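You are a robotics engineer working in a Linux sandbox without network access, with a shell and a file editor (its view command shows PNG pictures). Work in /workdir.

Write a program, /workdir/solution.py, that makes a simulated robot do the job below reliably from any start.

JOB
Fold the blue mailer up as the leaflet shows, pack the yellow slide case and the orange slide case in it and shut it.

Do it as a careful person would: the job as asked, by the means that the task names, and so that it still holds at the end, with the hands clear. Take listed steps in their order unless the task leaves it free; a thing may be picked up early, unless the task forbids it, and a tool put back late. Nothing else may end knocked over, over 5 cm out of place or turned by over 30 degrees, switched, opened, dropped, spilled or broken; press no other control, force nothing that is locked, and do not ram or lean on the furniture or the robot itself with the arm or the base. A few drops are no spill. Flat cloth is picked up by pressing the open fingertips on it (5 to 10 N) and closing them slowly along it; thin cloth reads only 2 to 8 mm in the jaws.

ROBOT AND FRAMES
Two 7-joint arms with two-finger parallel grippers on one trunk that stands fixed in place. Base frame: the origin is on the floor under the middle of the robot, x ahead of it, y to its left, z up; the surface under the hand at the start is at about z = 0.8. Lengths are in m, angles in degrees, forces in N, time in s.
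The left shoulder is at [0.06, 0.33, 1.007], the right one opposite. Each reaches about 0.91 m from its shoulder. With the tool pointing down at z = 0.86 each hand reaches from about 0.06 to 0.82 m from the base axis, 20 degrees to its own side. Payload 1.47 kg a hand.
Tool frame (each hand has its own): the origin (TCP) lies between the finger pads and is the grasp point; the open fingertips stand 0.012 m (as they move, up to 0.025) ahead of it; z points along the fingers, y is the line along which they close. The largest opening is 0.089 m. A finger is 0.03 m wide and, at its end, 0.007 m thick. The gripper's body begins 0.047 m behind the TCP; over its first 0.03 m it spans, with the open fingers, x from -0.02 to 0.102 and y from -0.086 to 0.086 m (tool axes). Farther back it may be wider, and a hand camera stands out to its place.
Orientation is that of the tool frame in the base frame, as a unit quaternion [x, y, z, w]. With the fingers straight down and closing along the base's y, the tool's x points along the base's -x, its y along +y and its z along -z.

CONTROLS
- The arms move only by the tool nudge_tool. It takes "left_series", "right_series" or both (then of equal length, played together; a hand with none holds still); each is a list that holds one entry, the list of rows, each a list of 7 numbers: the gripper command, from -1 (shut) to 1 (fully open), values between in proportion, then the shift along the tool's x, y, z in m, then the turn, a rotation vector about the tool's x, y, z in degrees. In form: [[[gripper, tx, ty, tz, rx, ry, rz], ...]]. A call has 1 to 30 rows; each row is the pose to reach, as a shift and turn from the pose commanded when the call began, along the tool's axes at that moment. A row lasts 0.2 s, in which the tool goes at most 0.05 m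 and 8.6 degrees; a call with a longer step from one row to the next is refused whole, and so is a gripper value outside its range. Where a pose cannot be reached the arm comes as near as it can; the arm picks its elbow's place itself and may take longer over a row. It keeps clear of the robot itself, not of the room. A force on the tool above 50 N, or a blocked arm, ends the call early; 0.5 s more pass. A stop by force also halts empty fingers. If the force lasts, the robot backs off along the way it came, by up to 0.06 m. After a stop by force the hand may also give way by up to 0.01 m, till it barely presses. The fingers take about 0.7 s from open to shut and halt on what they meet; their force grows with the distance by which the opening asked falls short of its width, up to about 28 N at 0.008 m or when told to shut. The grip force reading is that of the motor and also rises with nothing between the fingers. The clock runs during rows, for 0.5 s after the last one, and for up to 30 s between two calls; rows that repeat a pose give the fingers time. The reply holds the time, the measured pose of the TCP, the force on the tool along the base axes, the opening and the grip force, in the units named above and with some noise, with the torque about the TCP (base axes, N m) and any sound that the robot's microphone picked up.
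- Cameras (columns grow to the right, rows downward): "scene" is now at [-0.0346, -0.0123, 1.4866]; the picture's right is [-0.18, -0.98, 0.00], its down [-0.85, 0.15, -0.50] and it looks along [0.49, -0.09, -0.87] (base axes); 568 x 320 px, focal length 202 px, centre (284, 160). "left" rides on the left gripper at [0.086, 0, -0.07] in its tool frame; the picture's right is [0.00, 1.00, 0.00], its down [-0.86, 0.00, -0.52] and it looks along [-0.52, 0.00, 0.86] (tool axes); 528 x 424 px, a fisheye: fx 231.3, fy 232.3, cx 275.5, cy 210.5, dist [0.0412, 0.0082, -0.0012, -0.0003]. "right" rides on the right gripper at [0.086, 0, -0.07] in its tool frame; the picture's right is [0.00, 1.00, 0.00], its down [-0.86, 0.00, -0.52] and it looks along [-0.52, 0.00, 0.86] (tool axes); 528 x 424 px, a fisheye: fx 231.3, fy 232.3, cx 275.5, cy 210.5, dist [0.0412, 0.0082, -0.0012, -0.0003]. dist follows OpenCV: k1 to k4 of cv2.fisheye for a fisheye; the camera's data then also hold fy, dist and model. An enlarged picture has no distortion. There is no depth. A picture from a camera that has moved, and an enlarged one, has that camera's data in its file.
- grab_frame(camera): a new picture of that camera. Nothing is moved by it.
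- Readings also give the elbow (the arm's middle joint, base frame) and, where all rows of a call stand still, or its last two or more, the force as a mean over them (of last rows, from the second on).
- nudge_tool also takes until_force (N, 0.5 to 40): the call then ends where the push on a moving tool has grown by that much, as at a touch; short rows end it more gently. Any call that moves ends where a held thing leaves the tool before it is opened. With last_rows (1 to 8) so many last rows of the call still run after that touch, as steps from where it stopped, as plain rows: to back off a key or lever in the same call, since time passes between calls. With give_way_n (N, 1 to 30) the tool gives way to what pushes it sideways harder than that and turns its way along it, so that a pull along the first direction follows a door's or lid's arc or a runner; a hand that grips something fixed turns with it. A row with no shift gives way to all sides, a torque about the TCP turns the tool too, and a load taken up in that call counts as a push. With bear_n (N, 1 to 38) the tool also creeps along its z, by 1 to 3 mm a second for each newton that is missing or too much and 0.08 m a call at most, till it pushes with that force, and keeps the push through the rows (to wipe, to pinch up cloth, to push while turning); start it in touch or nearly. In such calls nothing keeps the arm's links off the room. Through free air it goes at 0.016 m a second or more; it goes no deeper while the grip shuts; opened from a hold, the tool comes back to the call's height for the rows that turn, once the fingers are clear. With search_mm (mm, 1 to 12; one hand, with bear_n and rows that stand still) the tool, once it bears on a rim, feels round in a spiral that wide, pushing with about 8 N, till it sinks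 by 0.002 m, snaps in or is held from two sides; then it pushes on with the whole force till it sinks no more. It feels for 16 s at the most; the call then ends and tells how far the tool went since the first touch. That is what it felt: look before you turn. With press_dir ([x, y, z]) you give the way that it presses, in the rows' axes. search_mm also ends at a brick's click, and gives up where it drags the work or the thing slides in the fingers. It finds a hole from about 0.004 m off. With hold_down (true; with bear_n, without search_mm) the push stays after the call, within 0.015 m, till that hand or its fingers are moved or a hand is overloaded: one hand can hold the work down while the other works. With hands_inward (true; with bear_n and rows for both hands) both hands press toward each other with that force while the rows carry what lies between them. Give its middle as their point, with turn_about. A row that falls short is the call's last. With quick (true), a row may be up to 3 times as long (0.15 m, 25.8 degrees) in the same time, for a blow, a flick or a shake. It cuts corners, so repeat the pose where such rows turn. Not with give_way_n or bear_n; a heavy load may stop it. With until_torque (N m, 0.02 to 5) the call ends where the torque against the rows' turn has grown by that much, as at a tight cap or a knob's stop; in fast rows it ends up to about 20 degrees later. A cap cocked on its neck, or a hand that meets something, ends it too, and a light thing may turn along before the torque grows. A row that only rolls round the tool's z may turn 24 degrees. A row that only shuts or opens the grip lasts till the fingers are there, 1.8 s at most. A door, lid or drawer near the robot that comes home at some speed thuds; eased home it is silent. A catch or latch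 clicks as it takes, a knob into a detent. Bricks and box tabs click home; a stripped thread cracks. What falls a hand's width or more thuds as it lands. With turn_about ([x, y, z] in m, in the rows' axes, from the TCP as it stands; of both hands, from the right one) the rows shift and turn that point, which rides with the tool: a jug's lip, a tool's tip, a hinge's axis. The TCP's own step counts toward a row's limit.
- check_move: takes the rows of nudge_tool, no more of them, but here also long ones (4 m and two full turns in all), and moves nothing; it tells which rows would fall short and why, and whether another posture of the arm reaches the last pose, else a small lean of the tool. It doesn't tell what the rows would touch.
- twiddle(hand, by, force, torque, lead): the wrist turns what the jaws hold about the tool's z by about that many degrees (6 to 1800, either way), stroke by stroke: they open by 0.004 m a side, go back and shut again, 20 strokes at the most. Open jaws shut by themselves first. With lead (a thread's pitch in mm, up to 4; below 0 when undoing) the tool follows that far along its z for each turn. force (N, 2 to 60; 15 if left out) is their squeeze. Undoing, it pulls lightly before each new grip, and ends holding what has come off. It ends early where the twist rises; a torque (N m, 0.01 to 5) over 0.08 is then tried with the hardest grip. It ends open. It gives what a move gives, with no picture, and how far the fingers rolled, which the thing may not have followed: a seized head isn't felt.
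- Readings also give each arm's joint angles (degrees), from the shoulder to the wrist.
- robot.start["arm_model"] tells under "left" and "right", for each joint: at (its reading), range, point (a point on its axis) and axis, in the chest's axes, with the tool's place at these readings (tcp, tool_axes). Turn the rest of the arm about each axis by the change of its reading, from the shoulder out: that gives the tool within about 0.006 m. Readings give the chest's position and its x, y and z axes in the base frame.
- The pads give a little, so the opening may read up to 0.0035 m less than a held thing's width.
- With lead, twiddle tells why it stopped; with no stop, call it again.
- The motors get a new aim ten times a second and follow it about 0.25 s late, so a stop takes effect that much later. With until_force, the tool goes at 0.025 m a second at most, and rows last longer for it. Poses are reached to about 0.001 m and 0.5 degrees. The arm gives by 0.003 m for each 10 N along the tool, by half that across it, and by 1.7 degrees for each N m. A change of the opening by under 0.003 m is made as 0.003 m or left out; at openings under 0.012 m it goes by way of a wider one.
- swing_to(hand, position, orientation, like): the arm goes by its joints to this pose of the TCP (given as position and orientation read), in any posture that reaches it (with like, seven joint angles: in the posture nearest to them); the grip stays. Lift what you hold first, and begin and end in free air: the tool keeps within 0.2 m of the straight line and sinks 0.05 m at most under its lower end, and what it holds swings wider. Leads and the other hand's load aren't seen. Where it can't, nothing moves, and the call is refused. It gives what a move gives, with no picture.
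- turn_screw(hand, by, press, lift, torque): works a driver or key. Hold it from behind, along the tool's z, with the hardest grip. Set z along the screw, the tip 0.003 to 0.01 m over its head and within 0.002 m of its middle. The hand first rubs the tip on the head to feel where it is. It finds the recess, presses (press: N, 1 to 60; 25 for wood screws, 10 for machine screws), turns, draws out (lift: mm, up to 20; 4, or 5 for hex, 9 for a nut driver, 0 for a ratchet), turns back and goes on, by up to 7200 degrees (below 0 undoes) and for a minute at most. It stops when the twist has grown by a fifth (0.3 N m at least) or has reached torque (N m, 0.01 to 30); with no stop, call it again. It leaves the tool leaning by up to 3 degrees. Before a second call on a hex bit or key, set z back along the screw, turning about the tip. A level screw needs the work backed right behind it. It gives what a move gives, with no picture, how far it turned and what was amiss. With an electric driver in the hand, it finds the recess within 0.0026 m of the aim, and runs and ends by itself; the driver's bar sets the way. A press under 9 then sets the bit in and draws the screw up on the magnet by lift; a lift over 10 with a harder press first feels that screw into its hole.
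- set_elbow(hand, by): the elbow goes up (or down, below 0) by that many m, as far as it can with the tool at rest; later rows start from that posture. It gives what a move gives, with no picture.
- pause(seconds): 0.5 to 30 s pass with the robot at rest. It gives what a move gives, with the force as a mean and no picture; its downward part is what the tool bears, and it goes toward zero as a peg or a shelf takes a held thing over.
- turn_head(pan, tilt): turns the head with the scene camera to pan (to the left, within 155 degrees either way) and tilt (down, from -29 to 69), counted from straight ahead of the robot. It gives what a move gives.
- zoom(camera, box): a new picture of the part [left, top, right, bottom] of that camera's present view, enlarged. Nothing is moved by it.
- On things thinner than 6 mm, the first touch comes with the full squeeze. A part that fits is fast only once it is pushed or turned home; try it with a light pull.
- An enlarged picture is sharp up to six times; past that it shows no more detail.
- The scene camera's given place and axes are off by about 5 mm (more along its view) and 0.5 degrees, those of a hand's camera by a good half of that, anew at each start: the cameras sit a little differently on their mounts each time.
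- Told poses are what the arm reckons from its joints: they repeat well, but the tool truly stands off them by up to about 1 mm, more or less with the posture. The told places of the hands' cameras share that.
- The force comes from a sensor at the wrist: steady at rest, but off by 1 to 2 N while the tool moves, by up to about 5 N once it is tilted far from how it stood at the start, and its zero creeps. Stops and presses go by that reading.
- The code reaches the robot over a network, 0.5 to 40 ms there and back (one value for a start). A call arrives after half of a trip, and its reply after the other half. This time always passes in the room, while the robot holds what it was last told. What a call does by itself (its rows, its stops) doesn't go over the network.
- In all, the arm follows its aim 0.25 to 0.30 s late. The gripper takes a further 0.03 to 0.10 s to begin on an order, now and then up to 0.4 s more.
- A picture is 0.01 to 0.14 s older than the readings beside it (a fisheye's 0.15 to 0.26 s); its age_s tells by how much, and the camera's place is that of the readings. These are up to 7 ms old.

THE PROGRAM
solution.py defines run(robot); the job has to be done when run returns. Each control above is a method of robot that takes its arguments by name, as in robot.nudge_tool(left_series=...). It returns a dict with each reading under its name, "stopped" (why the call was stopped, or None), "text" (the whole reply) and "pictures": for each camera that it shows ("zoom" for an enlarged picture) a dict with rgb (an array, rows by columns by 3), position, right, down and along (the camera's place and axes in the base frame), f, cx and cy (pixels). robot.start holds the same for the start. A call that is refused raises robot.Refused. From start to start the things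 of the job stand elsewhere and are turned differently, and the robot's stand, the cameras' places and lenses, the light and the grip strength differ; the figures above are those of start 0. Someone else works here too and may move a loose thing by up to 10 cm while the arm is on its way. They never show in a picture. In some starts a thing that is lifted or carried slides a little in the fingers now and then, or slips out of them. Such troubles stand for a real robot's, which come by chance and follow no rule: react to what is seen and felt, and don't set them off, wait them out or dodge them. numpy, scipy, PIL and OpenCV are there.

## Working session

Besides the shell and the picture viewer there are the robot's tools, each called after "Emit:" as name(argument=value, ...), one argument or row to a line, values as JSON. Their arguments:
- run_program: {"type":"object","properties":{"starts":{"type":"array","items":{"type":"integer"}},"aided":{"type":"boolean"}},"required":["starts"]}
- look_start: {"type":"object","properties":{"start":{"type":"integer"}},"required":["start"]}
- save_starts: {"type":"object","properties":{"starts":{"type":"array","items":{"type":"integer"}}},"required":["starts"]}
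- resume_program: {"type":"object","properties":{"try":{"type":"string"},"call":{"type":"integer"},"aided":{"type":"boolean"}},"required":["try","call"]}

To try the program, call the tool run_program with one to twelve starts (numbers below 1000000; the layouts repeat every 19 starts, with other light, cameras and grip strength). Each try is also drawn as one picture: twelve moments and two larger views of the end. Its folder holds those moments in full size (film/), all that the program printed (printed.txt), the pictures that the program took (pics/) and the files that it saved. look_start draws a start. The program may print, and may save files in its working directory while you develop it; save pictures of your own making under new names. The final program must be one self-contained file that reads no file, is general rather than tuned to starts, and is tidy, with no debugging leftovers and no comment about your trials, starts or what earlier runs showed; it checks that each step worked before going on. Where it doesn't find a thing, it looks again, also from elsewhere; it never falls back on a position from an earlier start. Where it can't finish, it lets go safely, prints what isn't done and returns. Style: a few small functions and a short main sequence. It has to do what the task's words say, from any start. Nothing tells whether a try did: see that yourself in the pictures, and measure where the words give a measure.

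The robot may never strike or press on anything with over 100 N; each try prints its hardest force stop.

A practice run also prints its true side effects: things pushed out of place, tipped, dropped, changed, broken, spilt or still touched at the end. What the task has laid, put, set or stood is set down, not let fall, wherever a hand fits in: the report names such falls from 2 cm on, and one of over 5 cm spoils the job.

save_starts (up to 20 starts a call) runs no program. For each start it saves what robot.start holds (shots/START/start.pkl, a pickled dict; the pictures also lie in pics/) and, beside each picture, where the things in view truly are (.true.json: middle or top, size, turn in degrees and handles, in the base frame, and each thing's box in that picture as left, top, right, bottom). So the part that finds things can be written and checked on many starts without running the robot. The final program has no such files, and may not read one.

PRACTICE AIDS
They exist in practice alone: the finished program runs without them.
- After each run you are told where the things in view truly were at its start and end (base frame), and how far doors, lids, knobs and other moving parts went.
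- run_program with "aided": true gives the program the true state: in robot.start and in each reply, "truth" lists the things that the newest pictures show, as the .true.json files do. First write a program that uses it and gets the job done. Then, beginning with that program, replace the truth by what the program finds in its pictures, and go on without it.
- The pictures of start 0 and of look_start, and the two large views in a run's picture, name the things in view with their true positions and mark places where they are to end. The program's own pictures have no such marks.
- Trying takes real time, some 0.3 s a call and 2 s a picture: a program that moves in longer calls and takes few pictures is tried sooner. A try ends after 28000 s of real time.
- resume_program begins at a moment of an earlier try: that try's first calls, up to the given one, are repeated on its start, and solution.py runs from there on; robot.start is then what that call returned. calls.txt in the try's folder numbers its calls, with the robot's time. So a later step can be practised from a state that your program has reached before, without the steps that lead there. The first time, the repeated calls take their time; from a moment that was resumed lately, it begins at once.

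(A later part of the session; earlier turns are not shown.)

```bash
cd /workdir && cat core.py && cat mk.py
```

```text
"""Folds the blue mailer, packs the two slide cases in it and shuts it. Lengths in mm, angles in degrees.

The mailer's frame has its origin under the middle of the base, y toward the lid and x away from the robot.
A hand's pose is the array (x, y, z of the TCP, yaw, lean vector, finger gap).
"""
import re

import cv2
import numpy as np
from scipy.ndimage import binary_fill_holes
from scipy.optimize import least_squares
from scipy.spatial.transform import Rotation as Rot

X, Y, Z = np.eye(3)
OTHER = {'left': 'right', 'right': 'left'}
SIDE = {'left': 1, 'right': -1}
TRAVEL_HEIGHT = 135
ENOUGH_EDGE_POINTS = 45


class Unfinished(Exception):
    pass


# ---------------------------------------------------------------- arms

def turn(axis, degrees):
    return Rot.from_rotvec(np.radians(degrees) * np.asarray(axis, float))


def wrap(degrees, period=360):
    return (degrees + period / 2) % period - period / 2


def swing(flat, up, angle):
    """A panel's direction and its outer normal at a fold angle."""
    c, s = np.cos(np.radians(angle)), np.sin(np.radians(angle))
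    return flat * c + up * s, flat * s - up * c


def attitude(yaw, lean):
    """Fingers down, turned by yaw, with the wrist leant toward the vector lean."""
    return turn(np.cross(Z, lean), 1) * turn(Z, yaw) * turn(Y, 180)


def tip_length(gap):
    return np.sqrt(55.0 ** 2 - (gap / 2 - 8) ** 2) - 29.4


def pose(point, yaw, lean, gap, pad=None):
    """Hand pose with the fingertips' middle at point, or the inner face of the finger on the side pad."""
    hand = attitude(yaw, lean)
    tcp = point - tip_length(gap) * hand.apply(Z)
    if pad is not None:
        tcp = tcp - gap / 2 * np.sign(hand.apply(Y) @ pad) * hand.apply(Y)
    return np.r_[tcp, yaw, lean, gap]


def shifted(hand_pose, by):
    return hand_pose + np.r_[by, np.zeros(5)]


class Arms:
    """Keeps the poses that the hands were last told, and turns waypoints into rows."""

    def __init__(self, robot):
        self.robot, self.reply, self.clicks = robot, robot.start, 0
        self.mount = {camera: np.zeros(6) for camera in ('left', 'right', 'scene')}
        self.zero = {hand: np.zeros(3) for hand in OTHER}
        self.aim = {hand: np.r_[np.zeros(7), self.gap(hand)] for hand in OTHER}
        self.aim = {hand: self.measured(hand) for hand in OTHER}

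    def position(self, hand):
        return 1000 * np.array(self.reply[hand + '_position'])

    def gap(self, hand):
        return 1000 * self.reply[hand + '_finger_gap']

    def force(self, hand):
        return self.reply[hand + '_force'] - self.zero[hand]

    def measured(self, hand):
        reached, aim = Rot.from_quat(self.reply[hand + '_orientation']), self.aim[hand]
        up = -reached.apply(Z)
        lean = np.r_[up[:2], 0] * np.degrees(1 / np.sinc(np.arccos(min(up[2], 1)) / np.pi))
        yaw = -(attitude(0, lean).inv() * reached).as_rotvec(degrees=True)[2]
        return np.r_[self.position(hand), aim[3] + wrap(yaw - aim[3]), lean, aim[7]]

    def rows(self, hand, poses):
        start = self.aim[hand]
        back = attitude(start[3], start[4:7]).inv()
        return [np.r_[np.clip(p[7] / 44.5 - 1, -1, 1), back.apply(p[:3] - start[:3]) / 1000,
                      (back * attitude(p[3], p[4:7])).as_rotvec(degrees=True)].tolist() for p in poses]

    def plan(self, ways, step):
        """Equally many poses for each hand, at most step apart, through the waypoints."""
        now, path = self.aim, {hand: [] for hand in ways}
        for i in range(max(map(len, ways.values()))):
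            goal = {hand: way[min(i, len(way) - 1)] for hand, way in ways.items()}
            size = max(max(np.linalg.norm(c[:3]) / step, (abs(c[3]) + np.linalg.norm(c[4:7])) / 8.4)
                       for c in (goal[hand] - now[hand] for hand in ways))
            for hand in ways:
                path[hand] += list(np.linspace(now[hand], goal[hand], int(size) + 2)[1:])
            now = goal
        return path

    def move(self, ways, step=40, rest=0, **options):
        """Leads the hands through their waypoints, and tells whether nothing stopped them."""
        path = {hand: poses + poses[-1:] * rest for hand, poses in self.plan(ways, step).items()}
        while any(path.values()):
            part = {hand: poses[:30] for hand, poses in path.items()}
            self.reply = self.robot.nudge_tool(**{h + '_series': [self.rows(h, p)] for h, p in part.items()}, **options)
            self.clicks += ' '.join(re.findall('heard:.*', self.reply['text'])).count('click')
            stop = self.reply['stopped']
            row = int((re.findall(r'row (\d+)', stop) or [1])[0]) if stop else 30
            self.aim.update({hand: poses[:row][-1] for hand, poses in part.items()})
            path = {hand: poses[row:] or poses[-1:] * bool(stop) for hand, poses in path.items()}
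            if stop:  # A stop makes both hands' measured poses their aims, so a holding hand must press anew.
                idle = {hand: [self.aim[hand]] for hand in OTHER if hand not in path}
                self.aim = {hand: self.measured(hand) for hand in OTHER}
                if 'left the tool' not in stop:
                    return False
                path = self.plan({**idle, **path}, step)
        return True

    def raise_elbow(self, hand, goal):
        """Swings the arm to goal with the elbow on top, if it has drifted to where the shoulder's range runs out."""
        first, _, third, elbow, _, wrist, roll = self.reply[hand + '_joint angles']
        if abs(third) > 30:
            self.reply = self.robot.swing_to(hand=hand, position=(goal[:3] / 1000).tolist(),
                                             orientation=attitude(goal[3], goal[4:7]).as_quat().tolist(),
                                             like=[first + third, 0, 0, elbow, 0, wrist, roll])

    def shift(self, hand, by, step=3, **options):
        return self.move({hand: [shifted(self.aim[hand], by)]}, step, **options)

    def press(self, hand, force):
        """Bears down with the force, and keeps the push straight."""
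        for share in (0.5, 0.8, 1, 1, 1):
            excess = self.force(hand) - share * force * Z
            if np.linalg.norm(excess) > 3:
                self.shift(hand, excess * (0.4, 0.3, 0.42))
        if self.force(hand)[2] < force / 2:
            raise Unfinished('the holding hand does not bear on the mailer')

    def settle(self, hand, limit):
        """Makes up for the arm's give, with no more force than limit."""
        goal = self.aim[hand][:3]
        for _ in range(5):
            short = goal - self.position(hand)
            if np.linalg.norm(short) < 1.2 or np.linalg.norm(self.force(hand)) > limit:
                break
            self.shift(hand, short * min(1, 3.5 / np.linalg.norm(short)))
"""mk.py final | mk.py [first=N] [last=N] [at=TRY/CALL] [peek=a,b] [save=1] [custom=file]"""
import sys,glob
parts=[open(f).read().strip()+'\n' for f in ('core.py','vision.py','steps.py','main.py')]
src='\n\n'.join(parts)
if sys.argv[1:]!=['final']:
    o=dict(a.split('=') for a in sys.argv[1:]); state=None
    if 'at' in o:
        n,call=o['at'].split('/'); d=glob.glob(f'runs/{n}*')[0]
        t=[float(l.split()[1]) for l in open(d+'/calls.txt') if l.split()[0]==call][0]
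        a=[x for x in map(eval,open(d+'/state.txt')) if x[0]<=t+0.06][-1]; print(d,t,a[0]); state=a[1]
    src+=f"\n\nORACLE={o.get('oracle',0)}\nSTATE={state!r}\nFIRST,LAST,SAVE,PEEK,CUSTOM={o.get('first',0)},{o.get('last',10)},{o.get('save',1)},{o.get('peek','').split(',')!r},None\n"+open('dbg.py').read()
    if 'custom' in o: src+=open(o['custom']).read()
open('solution.py','w').write(src)
```

```bash
cd /workdir && cat vision.py
```

```text
# ---------------------------------------------------------------- shapes

def mirrored(half):
    return half + [(-x, y) for x, y in half[::-1]]


# Panels of the blank: parent, direction away from the crease, distance of the crease, outline.
PANELS = {
    'base': (None, X, 0, mirrored([(76.5, -76.5), (76.5, 76.5)])),
    'front wall': ('base', -Y, 76.5, mirrored([(78, -121.5), (78, -76.5)])),
    'wall top': ('front wall', -Y, 121.5, mirrored([(74, -128), (74, -121.5)])),
    'inner wall': ('wall top', -Y, 128, mirrored([(71, -172), (74, -128)])),
    'back wall': ('base', Y, 76.5, mirrored([(76.5, 76.5), (76.5, 122)])),
    'lid': ('back wall', Y, 122, mirrored([(72, 122), (72, 264.5)])),
    'tuck': ('lid', Y, 264.5, mirrored([(67, 264.5), (55, 301)]))}
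ENDS = {'near': -1, 'far': 1}
PANELS.update({
    f'{end} {part}': (parent, flat, crease, [(sign * x, y) for x, y in corners[::sign]])
    for end, sign in ENDS.items() for part, parent, flat, crease, corners in (
        ('side', 'base', sign * X, 76.5, [(76.5, -74), (121.5, -74), (121.5, 74), (76.5, 74)]),
        ('back ear', end + ' side', Y, 74, [(80, 74), (120, 74), (120, 105), (110, 125.5), (80, 125.5)]),
        ('front ear', end + ' side', -Y, 73.5, [(80, -132), (110, -132), (120, -113), (120, -73.5), (80, -73.5)]),
        ('wing', 'lid', sign * X, 72, [(72, 129), (88, 138), (101, 152), (108.5, 168), (108.5, 243), (72, 257)]))})
CASE = np.array([102, 53, 18])


def mailer_faces(place, angles):
    """Both faces of every panel, each anticlockwise seen from outside; place is x, y, z, yaw."""
    frames, faces = {None: (turn(Z, place[3]).as_matrix(), place[:3] + 1.5 * Z)}, []
    for name, (parent, flat, crease, corners) in PANELS.items():
        axes, origin = frames[parent]
        fold = cv2.Rodrigues(np.radians(angles.get(name, 0)) * np.array([flat[1], -flat[0], 0]))[0]
        axes, origin = frames[name] = axes @ fold, origin + axes @ (flat - fold @ flat) * crease
        middle = origin + np.array(corners) @ axes.T[:2]
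        faces += [middle + 1.5 * axes[:, 2], middle[::-1] - 1.5 * axes[:, 2]]
    return faces


def case_faces(case):
    """The faces of a slide case, given as x, y, z, yaw and the x and y of its lean."""
    top = np.array([(1, 1, 1), (-1, 1, 1), (-1, -1, 1), (1, -1, 1)]) / 2
    cube = [np.roll(face, axis, 1) for face in (top, top[::-1] - Z) for axis in range(3)]
    return list(attitude(case[3], np.r_[case[4:], 0]).apply(np.vstack(cube) * CASE).reshape(6, 4, 3) + case[:3])


class Box:
    """What is known of the mailer: its place and the angles of its creases."""

    def __init__(self):
        self.place, self.angles = np.array([400, 0, 815.0, 0]), dict.fromkeys(list(PANELS)[1:], 0.0)

    def way(self, vector):
        return turn(Z, self.place[3]).apply(vector)

    def at(self, points):
        return self.place[:3] + self.way(points)

    def local(self, points):
        return turn(Z, -self.place[3]).apply(points - self.place[:3])

    def pose(self, point, yaw, lean=0 * Z, gap=0, pad=None):
        return pose(self.at(point), yaw + self.place[3], self.way(lean), gap, None if pad is None else self.way(pad))


# ---------------------------------------------------------------- sight

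def tint(rgb, colour):
    """How strongly each pixel has the colour, whatever its brightness; from 0.25 on it counts."""
    r, g, b = cv2.split(cv2.GaussianBlur(rgb.astype(np.float32), (0, 0), 0.7))
    if colour == 'blue':
        return np.maximum(0, (b - r) / (b + r + 20))
    red, green, bright = (r - g) / (r + g + 20), (g - b) / (g + b + 20), np.clip(r / 50 - 1, 0, 1)
    if colour == 'yellow':
        return np.clip(2 * green - 3 * red - 10 * np.maximum(0, 0.06 - red), 0, 1) * bright
    wood = min(0.13, np.median(np.r_[red[(red > 0.04) & (r > 100)], 0.1]))
    return np.clip(3 * (red - wood) + 0.05 - 5 * np.maximum(0, 0.5 * red - green), 0, 1) * bright


class View:
    """One colour of a picture; mount is the shift and turn by which the camera is off its told place."""

    def __init__(self, picture, colour, mount):
        self.picture, self.tint, self.mount = picture, tint(picture['rgb'], colour), mount

    def camera(self):
        axes = np.array([self.picture[key] for key in ('right', 'down', 'along')])
        eye = 1000 * self.picture['position'] + self.mount[:3] @ axes
        return eye, cv2.Rodrigues(np.radians(self.mount[3:]))[0] @ axes

    def project(self, points):
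        lens, (eye, axes) = self.picture, self.camera()
        seen = (points - eye) @ axes.T
        off = np.linalg.norm(seen[..., :2], axis=-1, keepdims=True) + 1e-9
        angle = np.minimum(np.arctan2(off, seen[..., 2:]), 1.55)
        radius = angle * np.polyval([*lens['dist'][::-1], 1], angle ** 2) if 'dist' in lens else np.tan(angle)
        return seen[..., :2] / off * radius * (lens['f'], lens.get('fy', lens['f'])) + (lens['cx'], lens['cy']) - 0.5

    def read(self, pixels):
        return cv2.remap(self.tint, pixels.astype(np.float32), None, cv2.INTER_LINEAR)

    def share(self, points):
        return (self.read(self.project(points)[None]) > 0.25).mean()


def grid(ranges):
    return np.mgrid[ranges].reshape(3, -1).T


def look(arms, colour, cameras=OTHER):
    return [View(arms.robot.grab_frame(camera=c)['pictures'][c], colour, arms.mount[c]) for c in cameras]


def hidden(points, eye, faces):
    """Which of the points lie behind one of the faces."""
    covered, rays = np.zeros(len(points), bool), points - eye
    for face, normal in faces:
        share = (face[0] - eye) @ normal / (rays @ normal - 1e-9)
        inward = np.cross(normal, np.roll(face, -1, 0) - face)
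        within = (eye + share[:, None] * rays) @ inward.T > (face * inward).sum(1)
        covered |= within.all(1) & (share > 0) & (share < 0.995)
    return covered


def outline(view, faces):
    """Points along the visible edges: their blends of the corners, their pixels, and the way into their faces."""
    corners, eye = np.vstack(faces), view.camera()[0]
    unit, blends, facing, first = np.eye(len(corners)), [np.zeros((0, 2, len(corners)))], [], 0
    for face in faces:
        normal, ray = np.cross(face[1] - face[0], face[2] - face[1]), eye - face.mean(0)
        slant = normal @ ray / np.linalg.norm(normal) / np.linalg.norm(ray)
        if slant > 0:
            facing.append((face, normal))
        if not 0 < slant < 0.08:
            for a, b in zip(first + np.arange(len(face)), first + np.roll(np.arange(len(face)), -1)):
                shares = np.linspace(0, 1, int(np.linalg.norm(corners[b] - corners[a]) / 5) + 1)[1:-1]
                blends.append(unit[a] + (shares[:, None] + (0, 0.01))[..., None] * (unit[b] - unit[a]))
        first += len(face)
    blends = np.concatenate(blends)
    pixels, ahead = view.project(blends @ corners).transpose(1, 0, 2)
    inward = (ahead - pixels)[:, ::-1] * (1, -1)
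    inward /= np.linalg.norm(inward, axis=1, keepdims=True) + 1e-9
    shown = ~hidden(blends[:, 0] @ corners, eye, facing) & ((pixels > 5) & (pixels + 5 < view.tint.shape[::-1])).all(1)
    return blends[shown, 0], pixels[shown], inward[shown]


def edges(view, faces, reach):
    """The outline, moved to where the colour begins within reach pixels of it."""
    blends, pixels, inward = outline(view, faces)
    if not len(pixels):
        return blends, pixels, inward
    steps = np.arange(-reach, reach + 0.1, 0.5)
    inner, outer = (view.read(pixels[:, None] + (steps[:, None] + off) * inward[:, None]) for off in (1.5, -1.5))
    rise = np.maximum(inner - outer, 0) * (inner > 0.25)
    best = steps[np.argmax(rise * (1 - 0.4 * abs(steps) / reach), axis=1)]
    near = rise ** 4 * (abs(steps - best[:, None]) <= 1.5) + 1e-12
    found = (near.max(1) > 0.12 ** 4) & (abs(best) < reach)
    return blends[found], (pixels + (near @ steps / near.sum(1))[:, None] * inward)[found], inward[found]


def agreement(views, faces):
    """How long a stretch of the colour's edges the outline lies on, in steps of 8 pixels."""
    return sum(len(np.unique(edges(view, faces, 2)[1] // 8, axis=0)) for view in views)


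def fit(views, shape, guess, spread, reaches=(10, 6, 4, 3)):
    """The values, within about spread of guess, at which the faces shape(values) match the views."""
    def values(change):
        return guess + change @ np.diag(spread)[spread > 0]

    def misses(change):
        corners = np.vstack(shape(values(change)))
        off = np.concatenate([((view.project(blends @ corners) - pixels) * inward).sum(1)
                              for view, (blends, pixels, inward) in zip(views, found)])
        return np.r_[np.sign(off) * reach / 5 * np.sqrt(np.log1p((5 * off / reach) ** 2)), change]
    change = np.zeros((spread > 0).sum())
    for reach in reaches:
        faces = shape(values(change))
        found = [edges(view, faces, reach) for view in views]
        change = least_squares(misses, change, max_nfev=8).x
    return values(change)


def search(views, faces, height, yaws):
    """Scans the table for the footprint of the faces; gives x, y, z, yaw and the share that has the colour."""
    table = np.stack(np.mgrid[100:850:4, -700:800:4, height:height + 1:2], -1)[:, :, 0]
    plan = np.float32(binary_fill_holes(np.max([view.read(view.project(table)) for view in views], 0) > 0.25))
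    half, best = int(abs(np.vstack(faces)).max() / 3) + 5, (-np.inf,)
    for yaw in yaws:
        stamp = np.zeros((2 * half + 1,) * 2, np.float32)
        for face in faces:
            cv2.fillConvexPoly(stamp, np.rint(turn(Z, yaw).apply(face)[:, 1::-1] / 4 + half).astype(np.int32), 1)
        score = cv2.filter2D(plan, -1, (2 * stamp - cv2.dilate(stamp, np.ones((7, 7)))) / stamp.sum())
        best = max(best, (score.max(), *table.reshape(-1, 3)[score.argmax()], yaw))
    return np.array(best[1:], float), best[0]


def survey(arms, box, hand, *creases):
    """Measures the mailer's place and its angles; those of the named creases may be far from what is thought."""
    def shape(values):
        return mailer_faces(values[:4], dict(zip(box.angles, values[4:])))

    def score(values):
        return agreement(views, shape(values))

    def refined(values, slide, reaches):
        play = [6 if name in creases else 0.7 * (angle > 20) + 2 * name.endswith(' ear') for name, angle in box.angles.items()]
        return fit(views, shape, values, np.r_[slide, slide, 0, slide / 4, play], reaches)
    views = look(arms, 'blue', [hand])
    values = refined(np.r_[box.place, list(box.angles.values())], 1 if creases else 8, (14, 8, 4))
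    if score(values) < ENOUGH_EDGE_POINTS:
        views += look(arms, 'blue', ['scene'])
        values[:4] = search(views, mailer_faces(np.zeros(4), box.angles), box.place[2], range(-30, 31, 3))[0]
        values = refined(values, 15, (20, 14, 8, 4))
    for name in creases:
        index, lowest = 4 + list(box.angles).index(name), -18 * name.endswith(' ear')
        trials = [np.r_[values[:index], angle, values[index + 1:]] for angle in range(lowest, 121, 3)]
        trials = [max(trials[k:k + 10], key=score) for k in range(0, len(trials), 10)]
        values = max([values] + [refined(trial, 1, (6, 3)) for trial in trials], key=score)
    if score(values) < ENOUGH_EDGE_POINTS:
        raise Unfinished('the mailer is not to be seen')
    box.place, box.angles = values[:4], dict(zip(box.angles, values[4:]))
```

```bash
cd /workdir && cat steps.py main.py
```

```text
# ---------------------------------------------------------------- moves that the steps share

def travel(arms, box, goals):
    """Takes the hands up, across and down to their goals in free air, and zeroes their forces there."""
    above = {hand: shifted(goal, Z * max(0, box.place[2] + TRAVEL_HEIGHT - goal[2])) for hand, goal in goals.items()}
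    free = arms.move({hand: [shifted(arms.aim[hand], Z * max(0, top[2] - arms.aim[hand][2])), top]
                      for hand, top in above.items()}, rest=1)
    for hand in goals:
        if free and len(goals) == 2:
            arms.raise_elbow(hand, above[hand])
        if (abs(arms.measured(hand) - arms.aim[hand]) > (2, 2, 2, 0.8, 0.8, 0.8, 1, 1)).any():
            arms.aim[hand] = arms.measured(hand)
    if not (free and arms.move({hand: [above[hand], goal] for hand, goal in goals.items()}, 30, rest=1)):
        raise Unfinished('a hand is blocked on its way')
    arms.zero.update({hand: np.array(arms.reply[hand + '_force']) for hand in goals})


def lookout(box, hand, y, yaw=270):
    """From here the hand's camera looks along the mailer, or across it with a yaw of 180."""
    return box.pose((0, y, 110), yaw * SIDE[hand])


def inspect(arms, box, hand, y, expected, yaw=270):
    """Surveys the mailer from above y, after creases were folded to about the expected angles."""
    travel(arms, box, {hand: lookout(box, hand, y, yaw)})
    box.angles.update(expected)
    survey(arms, box, hand, *expected)


def ease_off(arms, hand):
    arms.move({hand: [shifted(arms.measured(hand), 8 * Z)]}, 5)


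def hold(arms, box, hand, y, lean, force, watch):
    """Pins the mailer down at y with shut fingers, while the other hand looks on from above watch."""
    def at(height):
        return box.pose((0, y, height + 6 * np.sin(np.radians(lean))), 180 * SIDE[hand], lean * SIDE[hand] * Y)
    for _ in range(3):
        travel(arms, box, {hand: at(110), OTHER[hand]: lookout(box, OTHER[hand], watch)})
        survey(arms, box, OTHER[hand])
        travel(arms, box, {hand: at(6)})
        arms.press(hand, force)
        survey(arms, box, OTHER[hand])
        if np.linalg.norm(arms.position(hand) - at(3)[:3]) < 15:
            return
        ease_off(arms, hand)
    raise Unfinished('the mailer does not stay under the holding hand')


def pry(arms, box, hand, yaw, hinge, flat, length):
    """Bends a flat panel up by the friction of a pad on its edge, so that the edge stays off the board."""
    def at(angle, inward, height):
        along, normal = swing(flat, Z, angle)
        return box.pose(hinge + (length - inward) * along + 1.5 * normal + height * Z, yaw, 5 * flat, 45, flat)
    outward = box.way(flat)
    travel(arms, box, {hand: at(0, -7, 8)})
    for _ in range(2):
        arms.move({hand: [at(0, -7, -2.5)]}, 4)
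        floor, push = min(2, arms.position(hand)[2] - at(0, -7, 0)[2]) - 1.2, 5.5
        arms.move({hand: [at(0, push, floor)]}, 3)
        while arms.force(hand) @ outward < 13 and push < 13:
            push += min(4, (14.5 - arms.force(hand) @ outward) / 1.6)
            arms.move({hand: [at(0, push, floor)]}, 3)
        arms.move({hand: [at(angle, push, floor) for angle in np.linspace(4, 48, 7)]})
        caught = arms.force(hand) @ outward > 3
        arms.move({hand: [shifted(arms.aim[hand], 10 * outward), at(24, -7, 0), at(0, -7, 6)]}, 8)
        if caught:
            return True
    return False


def fold(arms, box, name, y, watch, peak, dwell, wanted):
    """With the left hand, folds a flat panel over to peak, till it springs back to no less than wanted."""
    _, flat, crease, corners = PANELS[name]
    hinge, length = crease * flat + (0, y, 1.5), max(np.array(corners) @ flat[:2]) - crease
    yaw = 270 if flat[0] else 180

    def at(angle):
        along, normal = swing(flat, Z, angle)
        lean, edge = np.interp(angle, (80, 150), (5, 25)), hinge + length * along + 1.5 * normal
        if angle < 84:
            point = edge - min(8, edge[2] - 1.5) * Z - np.interp(angle, (50, 84), (3, 0)) * flat
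        else:
            point = edge - 8 * along + 6 * max(0, np.sin(np.radians(angle + lean - 180))) * normal
        return box.pose(point, yaw, lean * flat, 45, flat)
    for _ in range(5):
        start = max(12, box.angles[name] - 25)
        if box.angles[name] > 25:
            travel(arms, box, {'left': shifted(at(start), 7 * box.way(flat))})
            peak, dwell = peak + 5, dwell * 1.5
        elif not pry(arms, box, 'left', yaw, hinge, flat, length):
            inspect(arms, box, 'left', watch, {name: 5})
            continue
        arms.move({'left': [at(angle) for angle in np.linspace(start, peak, int((peak - start) / 9))]}, 10)
        arms.settle('left', 17)
        arms.robot.pause(seconds=min(dwell, 30))
        arms.move({'left': [at(angle) for angle in np.linspace(peak - 10, 0.4 * peak, 6)]})
        inspect(arms, box, 'left', watch, {name: wanted})
        if box.angles[name] >= wanted:
            return
    if box.angles[name] < wanted - 12:
        raise Unfinished(f'the {name} does not stay folded')


# ---------------------------------------------------------------- the blank

def find_blank(arms, box):
    """Finds the blank, feels its height, and learns from its outline how the hand cameras sit."""
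    def shape(values):
        arms.mount['left'][:], arms.mount['right'][:] = values[4:10], values[10:]
        return mailer_faces(values[:4], {})
    spread = np.r_[10, 10, 10, 3, np.tile(np.repeat((3, 0.3), 3), 2)]
    for attempt in range(3):
        views = look(arms, 'blue', arms.mount)
        place, share = search(views, mailer_faces(np.zeros(4), {}), box.place[2], range(-30, 31, 3))
        if share < 0.7:
            travel(arms, box, {h: box.pose((-60, SIDE[h] * (200 + 100 * attempt), 300), 0, gap=45) for h in OTHER})
            continue
        box.place, views = place, views[:2]
        for yaw in (90, 180, 270):
            travel(arms, box, {h: box.pose((0, 60 + 170 * SIDE[h], 110), yaw * SIDE[h], gap=45) for h in OTHER})
            views += look(arms, 'blue')
        values = fit(views, shape, np.r_[place, np.zeros(12)], spread, (20, 12, 6, 3))
        if min(agreement([view], shape(values)) for view in views[2:]) < ENOUGH_EDGE_POINTS:
            continue
        box.place = values[:4]
        travel(arms, box, {'right': box.pose((0, -40, 13), -270)})
        if arms.shift('right', -22 * Z, 1.5, until_force=3):
            continue
        values[2], spread[2] = arms.position('right')[2] - tip_length(0) - 3, 0
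        values[4:] = 0
        values = fit(views, shape, values, spread, (14, 8, 4, 3))
        shape(values)
        box.place = values[:4]
        return
    raise Unfinished('the blank is not to be found')


def make_room(arms, box):
    """Draws the blank away from a case that lies where a finger has to go."""
    for _ in range(2):
        inspect(arms, box, 'right', -110, {})
        views = look(arms, 'yellow', ['right']) + look(arms, 'orange', ['right'])
        if all(view.share(box.at(grid(np.s_[-25:26:2, -202:-177:2, 18:19]))) < 0.03 for view in views):
            return
        hold(arms, box, 'right', -40, 30, 8, 150)
        arms.shift('right', box.way(26 * Y), 5)
        box.place[:3] += box.way(21 * Y)
        ease_off(arms, 'right')


def fold_sides(arms, box):
    hold(arms, box, 'right', -40, 35, 32, 90)
    for end in ENDS:
        fold(arms, box, end + ' side', 30, 50, 149, 12, 82)


def fold_ear(arms, box, hand, name):
    """Leads shut fingers round the crease of an ear, which stands on its edge."""
    sign, flat = ENDS[name.split()[0]], PANELS[name][1]

    def at(angle):
        along, normal = swing(flat, -sign * X, angle)
        finger = max(abs(normal[:2]) @ (6, 15), abs(normal[:2]) @ (12.5, 8))
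        return box.pose((77.5 * sign, 0, 10) + 74 * flat + 34 * along + (1.5 + finger) * normal, 270 * SIDE[hand])
    start, peak = box.angles[name] - 25, 150 if box.angles[name] < 40 else 162
    travel(arms, box, {hand: at(start)})
    arms.move({hand: [at(angle) for angle in np.linspace(start + 10, peak, 16)]})
    arms.robot.pause(seconds=4)
    arms.move({hand: [at(angle) for angle in np.linspace(peak - 15, 55, 5)]})


def fold_ears(arms, box, hand, part):
    for _ in range(4):
        ears = [name for name in PANELS if part in name and box.angles[name] < 70]
        if not ears:
            return
        for name in ears:
            fold_ear(arms, box, hand, name)
        inspect(arms, box, hand, 50 * SIDE[hand], dict.fromkeys(ears, 85))
    raise Unfinished(f'a {part} does not stay in')


def turn_ears_in(arms, box):
    box.angles.update({name: -17 for name in PANELS if name.endswith(' ear')})
    fold_ears(arms, box, 'left', 'back ear')
    ease_off(arms, 'right')
    hold(arms, box, 'left', 48, 35, 32, -80)
    fold_ears(arms, box, 'right', 'front ear')


# ---------------------------------------------------------------- the front wall

LOCKED = {'near side': 89, 'far side': 89, 'near front ear': 89.5, 'far front ear': 89.5,
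          'front wall': 89.5, 'wall top': 82, 'inner wall': 97}


def front_pose(box, y, z, lean, gap=0, pad=None):
    """The right hand on the mailer's middle line, its wrist leant toward the front."""
    return box.pose((0, y, z), -180, -lean * Y, gap, pad)


def raise_front(arms, box):
    """Lifts the front wall by the edge of the inner wall, so that a finger gets under it."""
    def at(wall, knee, inward=6.2):
        _, y, z = (0, -76.5, 1.5) + 48 * swing(-Y, Z, wall)[0] + 47.5 * swing(-Y, Z, wall + knee)[0]
        return front_pose(box, y + inward, max(z - 9, 2.7), 22, 45, -Y)
    arc = ((0, 10), (4, 17), (9, 22), (16, 27), (25, 30), (35, 34), (45, 37), (55, 38))
    for _ in range(5):
        if pry(arms, box, 'right', -180, np.array([0, -121.5, 1.5]), -Y, 50.5):
            arms.move({'right': [at(0, 10, -4)] + [at(*angles) for angles in arc]}, 8)
            arms.move({'right': [front_pose(box, y, z, 22, 45, -Y) for y, z in ((-150, 60), (-165, 90))]}, 15)
        inspect(arms, box, 'right', -120, {'front wall': 28, 'inner wall': 15})
        if box.angles['front wall'] > 18:
            return
    raise Unfinished('the front wall does not come up')


def crease_top(arms, box):
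    """Pushes the front wall upright from below, goes over it, and presses the wall top flat on the ears."""
    travel(arms, box, {'right': front_pose(box, -172, 12, 35)})
    arms.move({'right': [front_pose(box, y, z, 35) for y, z in ((-125, 14), (-105, 28), (-85, 38), (-83, 60))]}, 8)
    way = ((-75, 66, 25), (-66, 64, 12), (-66, 57, 0), (-68, 50, 0), (-68, 45, 0), (-69, 41, 0))
    arms.move({'right': [front_pose(box, *point) for point in way]}, 3, rest=20)
    arms.move({'right': [front_pose(box, -66, 56, 0)]}, 4)


def roll_pose(box, angle, lean, gap=None, along=28):
    """The right hand astride the front wall, its inner finger on the inner wall, which is rolled over by angle."""
    down, normal = swing(-Y, Z, 90 + angle)
    across, up = swing(Y, Z, lean)[0], swing(Y, Z, lean + 90)[0]
    finger = max(0, -6 * across @ normal, -(12.5 * across + 8 * up) @ normal)
    _, y, z = (0, -76.5, 46.5) + 6.5 * swing(-Y, Z, 90 + angle / 2)[0] + along * down + (1.5 + finger) * normal
    return front_pose(box, y, z, lean, (y + 78) / across[1] if gap is None else gap, Y)


def pinch_pose(box, gap, depth, lean=12):
    """The right hand leant inward, its outer pad reaching depth down past the front wall's upper edge."""
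    _, y, z = (0, -78, 47) - depth * swing(Z, Y, lean)[0]
    return np.r_[front_pose(box, y, z, -lean, max(gap, (-68.5 - y) / np.cos(np.radians(lean))), -Y)[:7], gap]


def roll_front(arms, box):
    """Rolls the inner wall in; a low, slanting pinch lifts its tabs over the base, and they drop into their slots."""
    arms.move({'right': [roll_pose(box, 65, 25, 0, 20), roll_pose(box, 65, 25, 45)]}, 4, rest=2)
    arms.move({'right': [roll_pose(box, *stage) for stage in ((90, 25), (110, 20), (130, 12), (145, 5))]}, 3)
    for _ in range(4):
        for stage in ((33, 28), (27, 29), (21, 28), (14, 27), (7, 26)):
            arms.move({'right': [pinch_pose(box, *stage)]}, 3, rest=1)
        if arms.gap('right') < 16:
            break
    for stage in ((12, 30), (16, 33), (20, 33)):
        arms.move({'right': [pinch_pose(box, *stage)]}, 3, rest=1)
    arms.move({'right': [front_pose(box, -70, z, 0, 40) for z in (22, 60)]}, 10)


def fold_front(arms, box):
    raise_front(arms, box)
    arms.clicks = 0
    for _ in range(3):
        crease_top(arms, box)
        roll_front(arms, box)
        box.angles.update(LOCKED)
        inspect(arms, box, 'right', -30, {'front wall': 89}, 180)
        if box.angles['front wall'] > 70:
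            break
    else:
        raise Unfinished('the tabs are not in their slots')
    box.angles.update(LOCKED)
    for z in (42, 37, 32):
        arms.move({'right': [front_pose(box, -69, 60, 0)]}, 20)
        arms.move({'right': [front_pose(box, -69, z, 0)]}, 3, rest=2)
        if arms.clicks >= 2:
            break


# ---------------------------------------------------------------- the lid

def crease_lid(arms, box):
    """Folds the wings square, and the tuck only half way: its spring is what keeps the lid shut."""
    ease_off(arms, 'left')
    hold(arms, box, 'right', 168, 30, 32, 290)
    for end in ENDS:
        fold(arms, box, end + ' wing', 226, 260, 176, 6, 90)
    fold(arms, box, 'tuck', 0, 260, 92, 0.5, 33)


def raise_back(arms, box):
    """Wedges a slanting finger under the lid and pushes lid and back wall upright."""
    def at(y, z):
        return box.pose((0, y, z), 180, 45 * Y)
    for _ in range(3):
        ease_off(arms, 'right')
        hold(arms, box, 'right', -25, 12, 20, 290)
        travel(arms, box, {'left': at(315, 6)})
        arms.move({'left': [at(278, 5), at(268, 10), at(254, 13)]}, 6)
        wedge = [(67.5, -24.5) + 187 * swing(Y, Z, angle)[0][1:] for angle in (20, 30, 40, 50)]
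        push = [(76.5, 1.5) + radius * swing(Y, Z, angle)[0][1:] for radius, angle in ((130, 58), (100, 75), (85, 90))]
        arms.move({'left': [at(*point) for point in wedge + push]}, 12)
        arms.robot.pause(seconds=4)
        arms.move({'left': [at(120, 70), at(200, 55)]}, 15)
        ease_off(arms, 'right')
        inspect(arms, box, 'right', 10, {'back wall': 45}, 180)
        if box.angles['back wall'] > 30:
            return
        arms.move({'left': [at(330, 30)]})
    raise Unfinished('the back wall does not come up')


def lid_pose(box, opening, wall=90):
    """The left hand astride the lid's crease: one finger behind the back wall, one on the lid, open by opening."""
    lean = min(45, opening + 13)
    (along, normal), across = swing(Y, Z, 180 - opening), swing(-Y, Z, lean)[0]
    point = (0, 76.5, 1.5) + 45.5 * swing(Y, Z, wall)[0] + 52 * along + (1.5 + max(0, -6 * across @ normal)) * normal
    return box.pose(point, 180, lean * Y, max(55, (point[1] - 78) / across[1]), -Y)


def fence_pose(box, y, z, lean=0):
    """The right hand with the narrow sides of its fingers toward the mailer, their corners at y, z."""
    return box.pose((0, y, z) - 15 * swing(Y, Z, lean)[0], -270, -lean * Y, 40)


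def shut(arms, box):
    """The left hand lowers the lid; the right one braces the front wall, then leads the tuck in behind it."""
    for _ in range(3):
        inspect(arms, box, 'right', -30, {}, 180)
        travel(arms, box, {'right': fence_pose(box, -88, 40, 40)})
        arms.move({'right': [fence_pose(box, -78.5, 40, 40)], 'left': [lid_pose(box, 135, 45)]}, 10, rest=2)
        stages = ((115, 62), (100, 78), (88, 88), (70,), (55,), (40,), (30,), (22,))
        arms.move({'left': [lid_pose(box, *stage) for stage in stages]}, 6)
        arms.move({'right': [fence_pose(box, *point) for point in ((-95, 42, 40), (-106, 60, 20), (-102, 76))]}, 10)
        arc = [(-57, 89.5) + 36.5 * swing(-Y, -Z, angle - 22)[0][1:] for angle in (45, 60, 75, 90, 100)]
        arms.move({'right': [fence_pose(box, *point) for point in arc]}, 3)
        arms.move({'right': [fence_pose(box, -66, 51)], 'left': [lid_pose(box, 16), lid_pose(box, 10)]}, 2)
        arms.move({'right': [fence_pose(box, -90, 55)]}, 4)
        arms.move({'left': [lid_pose(box, 4), lid_pose(box, -2)]}, 2)
        arms.robot.pause(seconds=8)
        arms.move({'left': [shifted(arms.aim['left'], box.way(way)) for way in ((0, 8, 10), (0, 120, 40))]}, 8)
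        travel(arms, box, {'right': lookout(box, 'right', 0, 180)})
        if look(arms, 'blue', ['right'])[0].share(box.at(grid(np.s_[-72:-71, -60:100:4, 60:120:4]))) < 0.01:
            return
    raise Unfinished('the lid does not stay shut')


# ---------------------------------------------------------------- the slide cases

def grasp_pose(case, height, gap):
    """The right hand across the case, with the tips of the shut grip at height over its middle."""
    yaw, lean = wrap(case[3], 180) - 180, np.r_[case[4:], 0]
    return np.r_[pose(case[:3] - height * attitude(yaw, lean).apply(Z), yaw, lean, CASE[1])[:7], gap]


def fit_case(views, guess):
    """The case's pose near guess, or None if one of the views does not bear it out."""
    case = fit(views, case_faces, guess, np.array([10, 10, 8, 8, 10, 10]), (16, 10, 6, 4, 3))
    return case if min(agreement([view], case_faces(case)) for view in views) > 30 else None


def find_case(arms, box, colour):
    """Looks for a slide case from one place after another, and measures it from two sides."""
    for x, y in ((0, -250), (0, -250), (0, -120), (-40, -400), (60, -300), (0, -250)):
        travel(arms, box, {'right': box.pose((x, y, 170), -180, gap=72)})
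        views = look(arms, colour, ['right'])
        spot, share = search(views, case_faces(np.zeros(6)), box.place[2] + 14, range(0, 180, 6))
        if share > 0.55:
            guess = np.r_[spot - (0, 0, 7, 0), 0, 0]
            travel(arms, box, {'right': grasp_pose(guess, 70, 72)})
            case = fit_case(views + look(arms, colour, ['right']), guess)
            if case is not None:
                return case
    raise Unfinished(f'the {colour} slide case is not to be found')


def holds_case(arms):
    return abs(arms.gap('right') - CASE[1]) < 6 and arms.reply['right_grip_force'] > 8


def pick(arms, box, case):
    """Takes the case by the upper half of its sides, which leaves room for the fingers in the mailer."""
    arms.move({'right': [grasp_pose(case, 45, 72), grasp_pose(case, 16, 72)]}, 15)
    if arms.move({'right': [grasp_pose(case, -1, 72)]}, 5, until_force=8):
        arms.move({'right': [grasp_pose(case, -1, 47)]}, rest=3)
    if not holds_case(arms):
        arms.move({'right': [np.r_[arms.aim['right'][:7], 72]]}, rest=2)
        return False
    level = np.r_[case[:2], box.place[2] + 63, case[3], 0, 0]
    arms.move({'right': [grasp_pose(case, 15, 47), grasp_pose(level, -1, 47)]}, 12)
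    return holds_case(arms)


def place(arms, box, y):
    """Carries the case just over the front wall and sets it down at y; tells whether it came all the way."""
    def at(y, z, gap=47):
        return np.r_[box.pose((0, y, z), -180, gap=CASE[1])[:7], gap]
    arms.move({'right': [at(-120, 62), at(-24, 62)]}, 25)
    if y > 0:
        arms.move({'right': [at(-20, 35), at(y, 25)]}, 12)
    if holds_case(arms):
        arms.move({'right': [at(y, 9.5)]}, 5, until_force=8)
    arrived = holds_case(arms)
    arms.move({'right': [np.r_[arms.aim['right'][:7], 60]]}, rest=3)
    arms.shift('right', 25 * Z, 10)
    return arrived


def lies_packed(arms, box, colour, y):
    """Whether the case lies flat at y in the mailer, clear of where the wings and the tuck go."""
    guess = np.r_[box.at((0, y, 12)), box.place[3], 0, 0]
    travel(arms, box, {'right': lookout(box, 'right', 0, 180)})
    case = fit_case(look(arms, colour, ['right']), guess)
    return case is not None and (abs(box.local(np.vstack(case_faces(case))) - (0, y, 0)) < (63, 36, 30)).all()


def pack(arms, box, colour, y):
    for _ in range(6):
        inspect(arms, box, 'right', 0, {}, 180)
        if pick(arms, box, find_case(arms, box, colour)) and place(arms, box, y) and lies_packed(arms, box, colour, y):
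            return
    raise Unfinished(f'the {colour} slide case does not lie flat in the mailer')


def withdraw(arms, box):
    """Sets down a case that is still held, and takes the hands clear."""
    if holds_case(arms):
        arms.shift('right', Z * (box.place[2] - arms.aim['right'][2]), 5, until_force=6)
    arms.move({hand: [np.r_[arms.measured(hand)[:7], arms.gap(hand) + 8]] for hand in OTHER}, rest=2)
    arms.move({hand: [shifted(arms.aim[hand], (0, 0, 40)), shifted(arms.aim[hand], (0, 50 * SIDE[hand], 90))]
               for hand in OTHER}, 20)
# ---------------------------------------------------------------- the job

STEPS = [('find the blank', find_blank),
         ('make room for the fingers', make_room),
         ('fold the sides up', fold_sides),
         ('turn the ears in', turn_ears_in),
         ('roll and lock the front wall', fold_front),
         ('fold the wings and the tuck', crease_lid),
         ('raise the back wall', raise_back),
         ('pack the yellow slide case', lambda arms, box: pack(arms, box, 'yellow', 41)),
         ('pack the orange slide case', lambda arms, box: pack(arms, box, 'orange', -24)),
         ('shut the lid', shut)]


def run(robot):
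    arms, box = Arms(robot), Box()
    for number, (_, step) in enumerate(STEPS):
        try:
            step(arms, box)
        except (Unfinished, robot.Refused) as reason:
            print(f'Stopped: {reason}. Not done:', ', '.join(title for title, _ in STEPS[number:]))
            break
    withdraw(arms, box)
```

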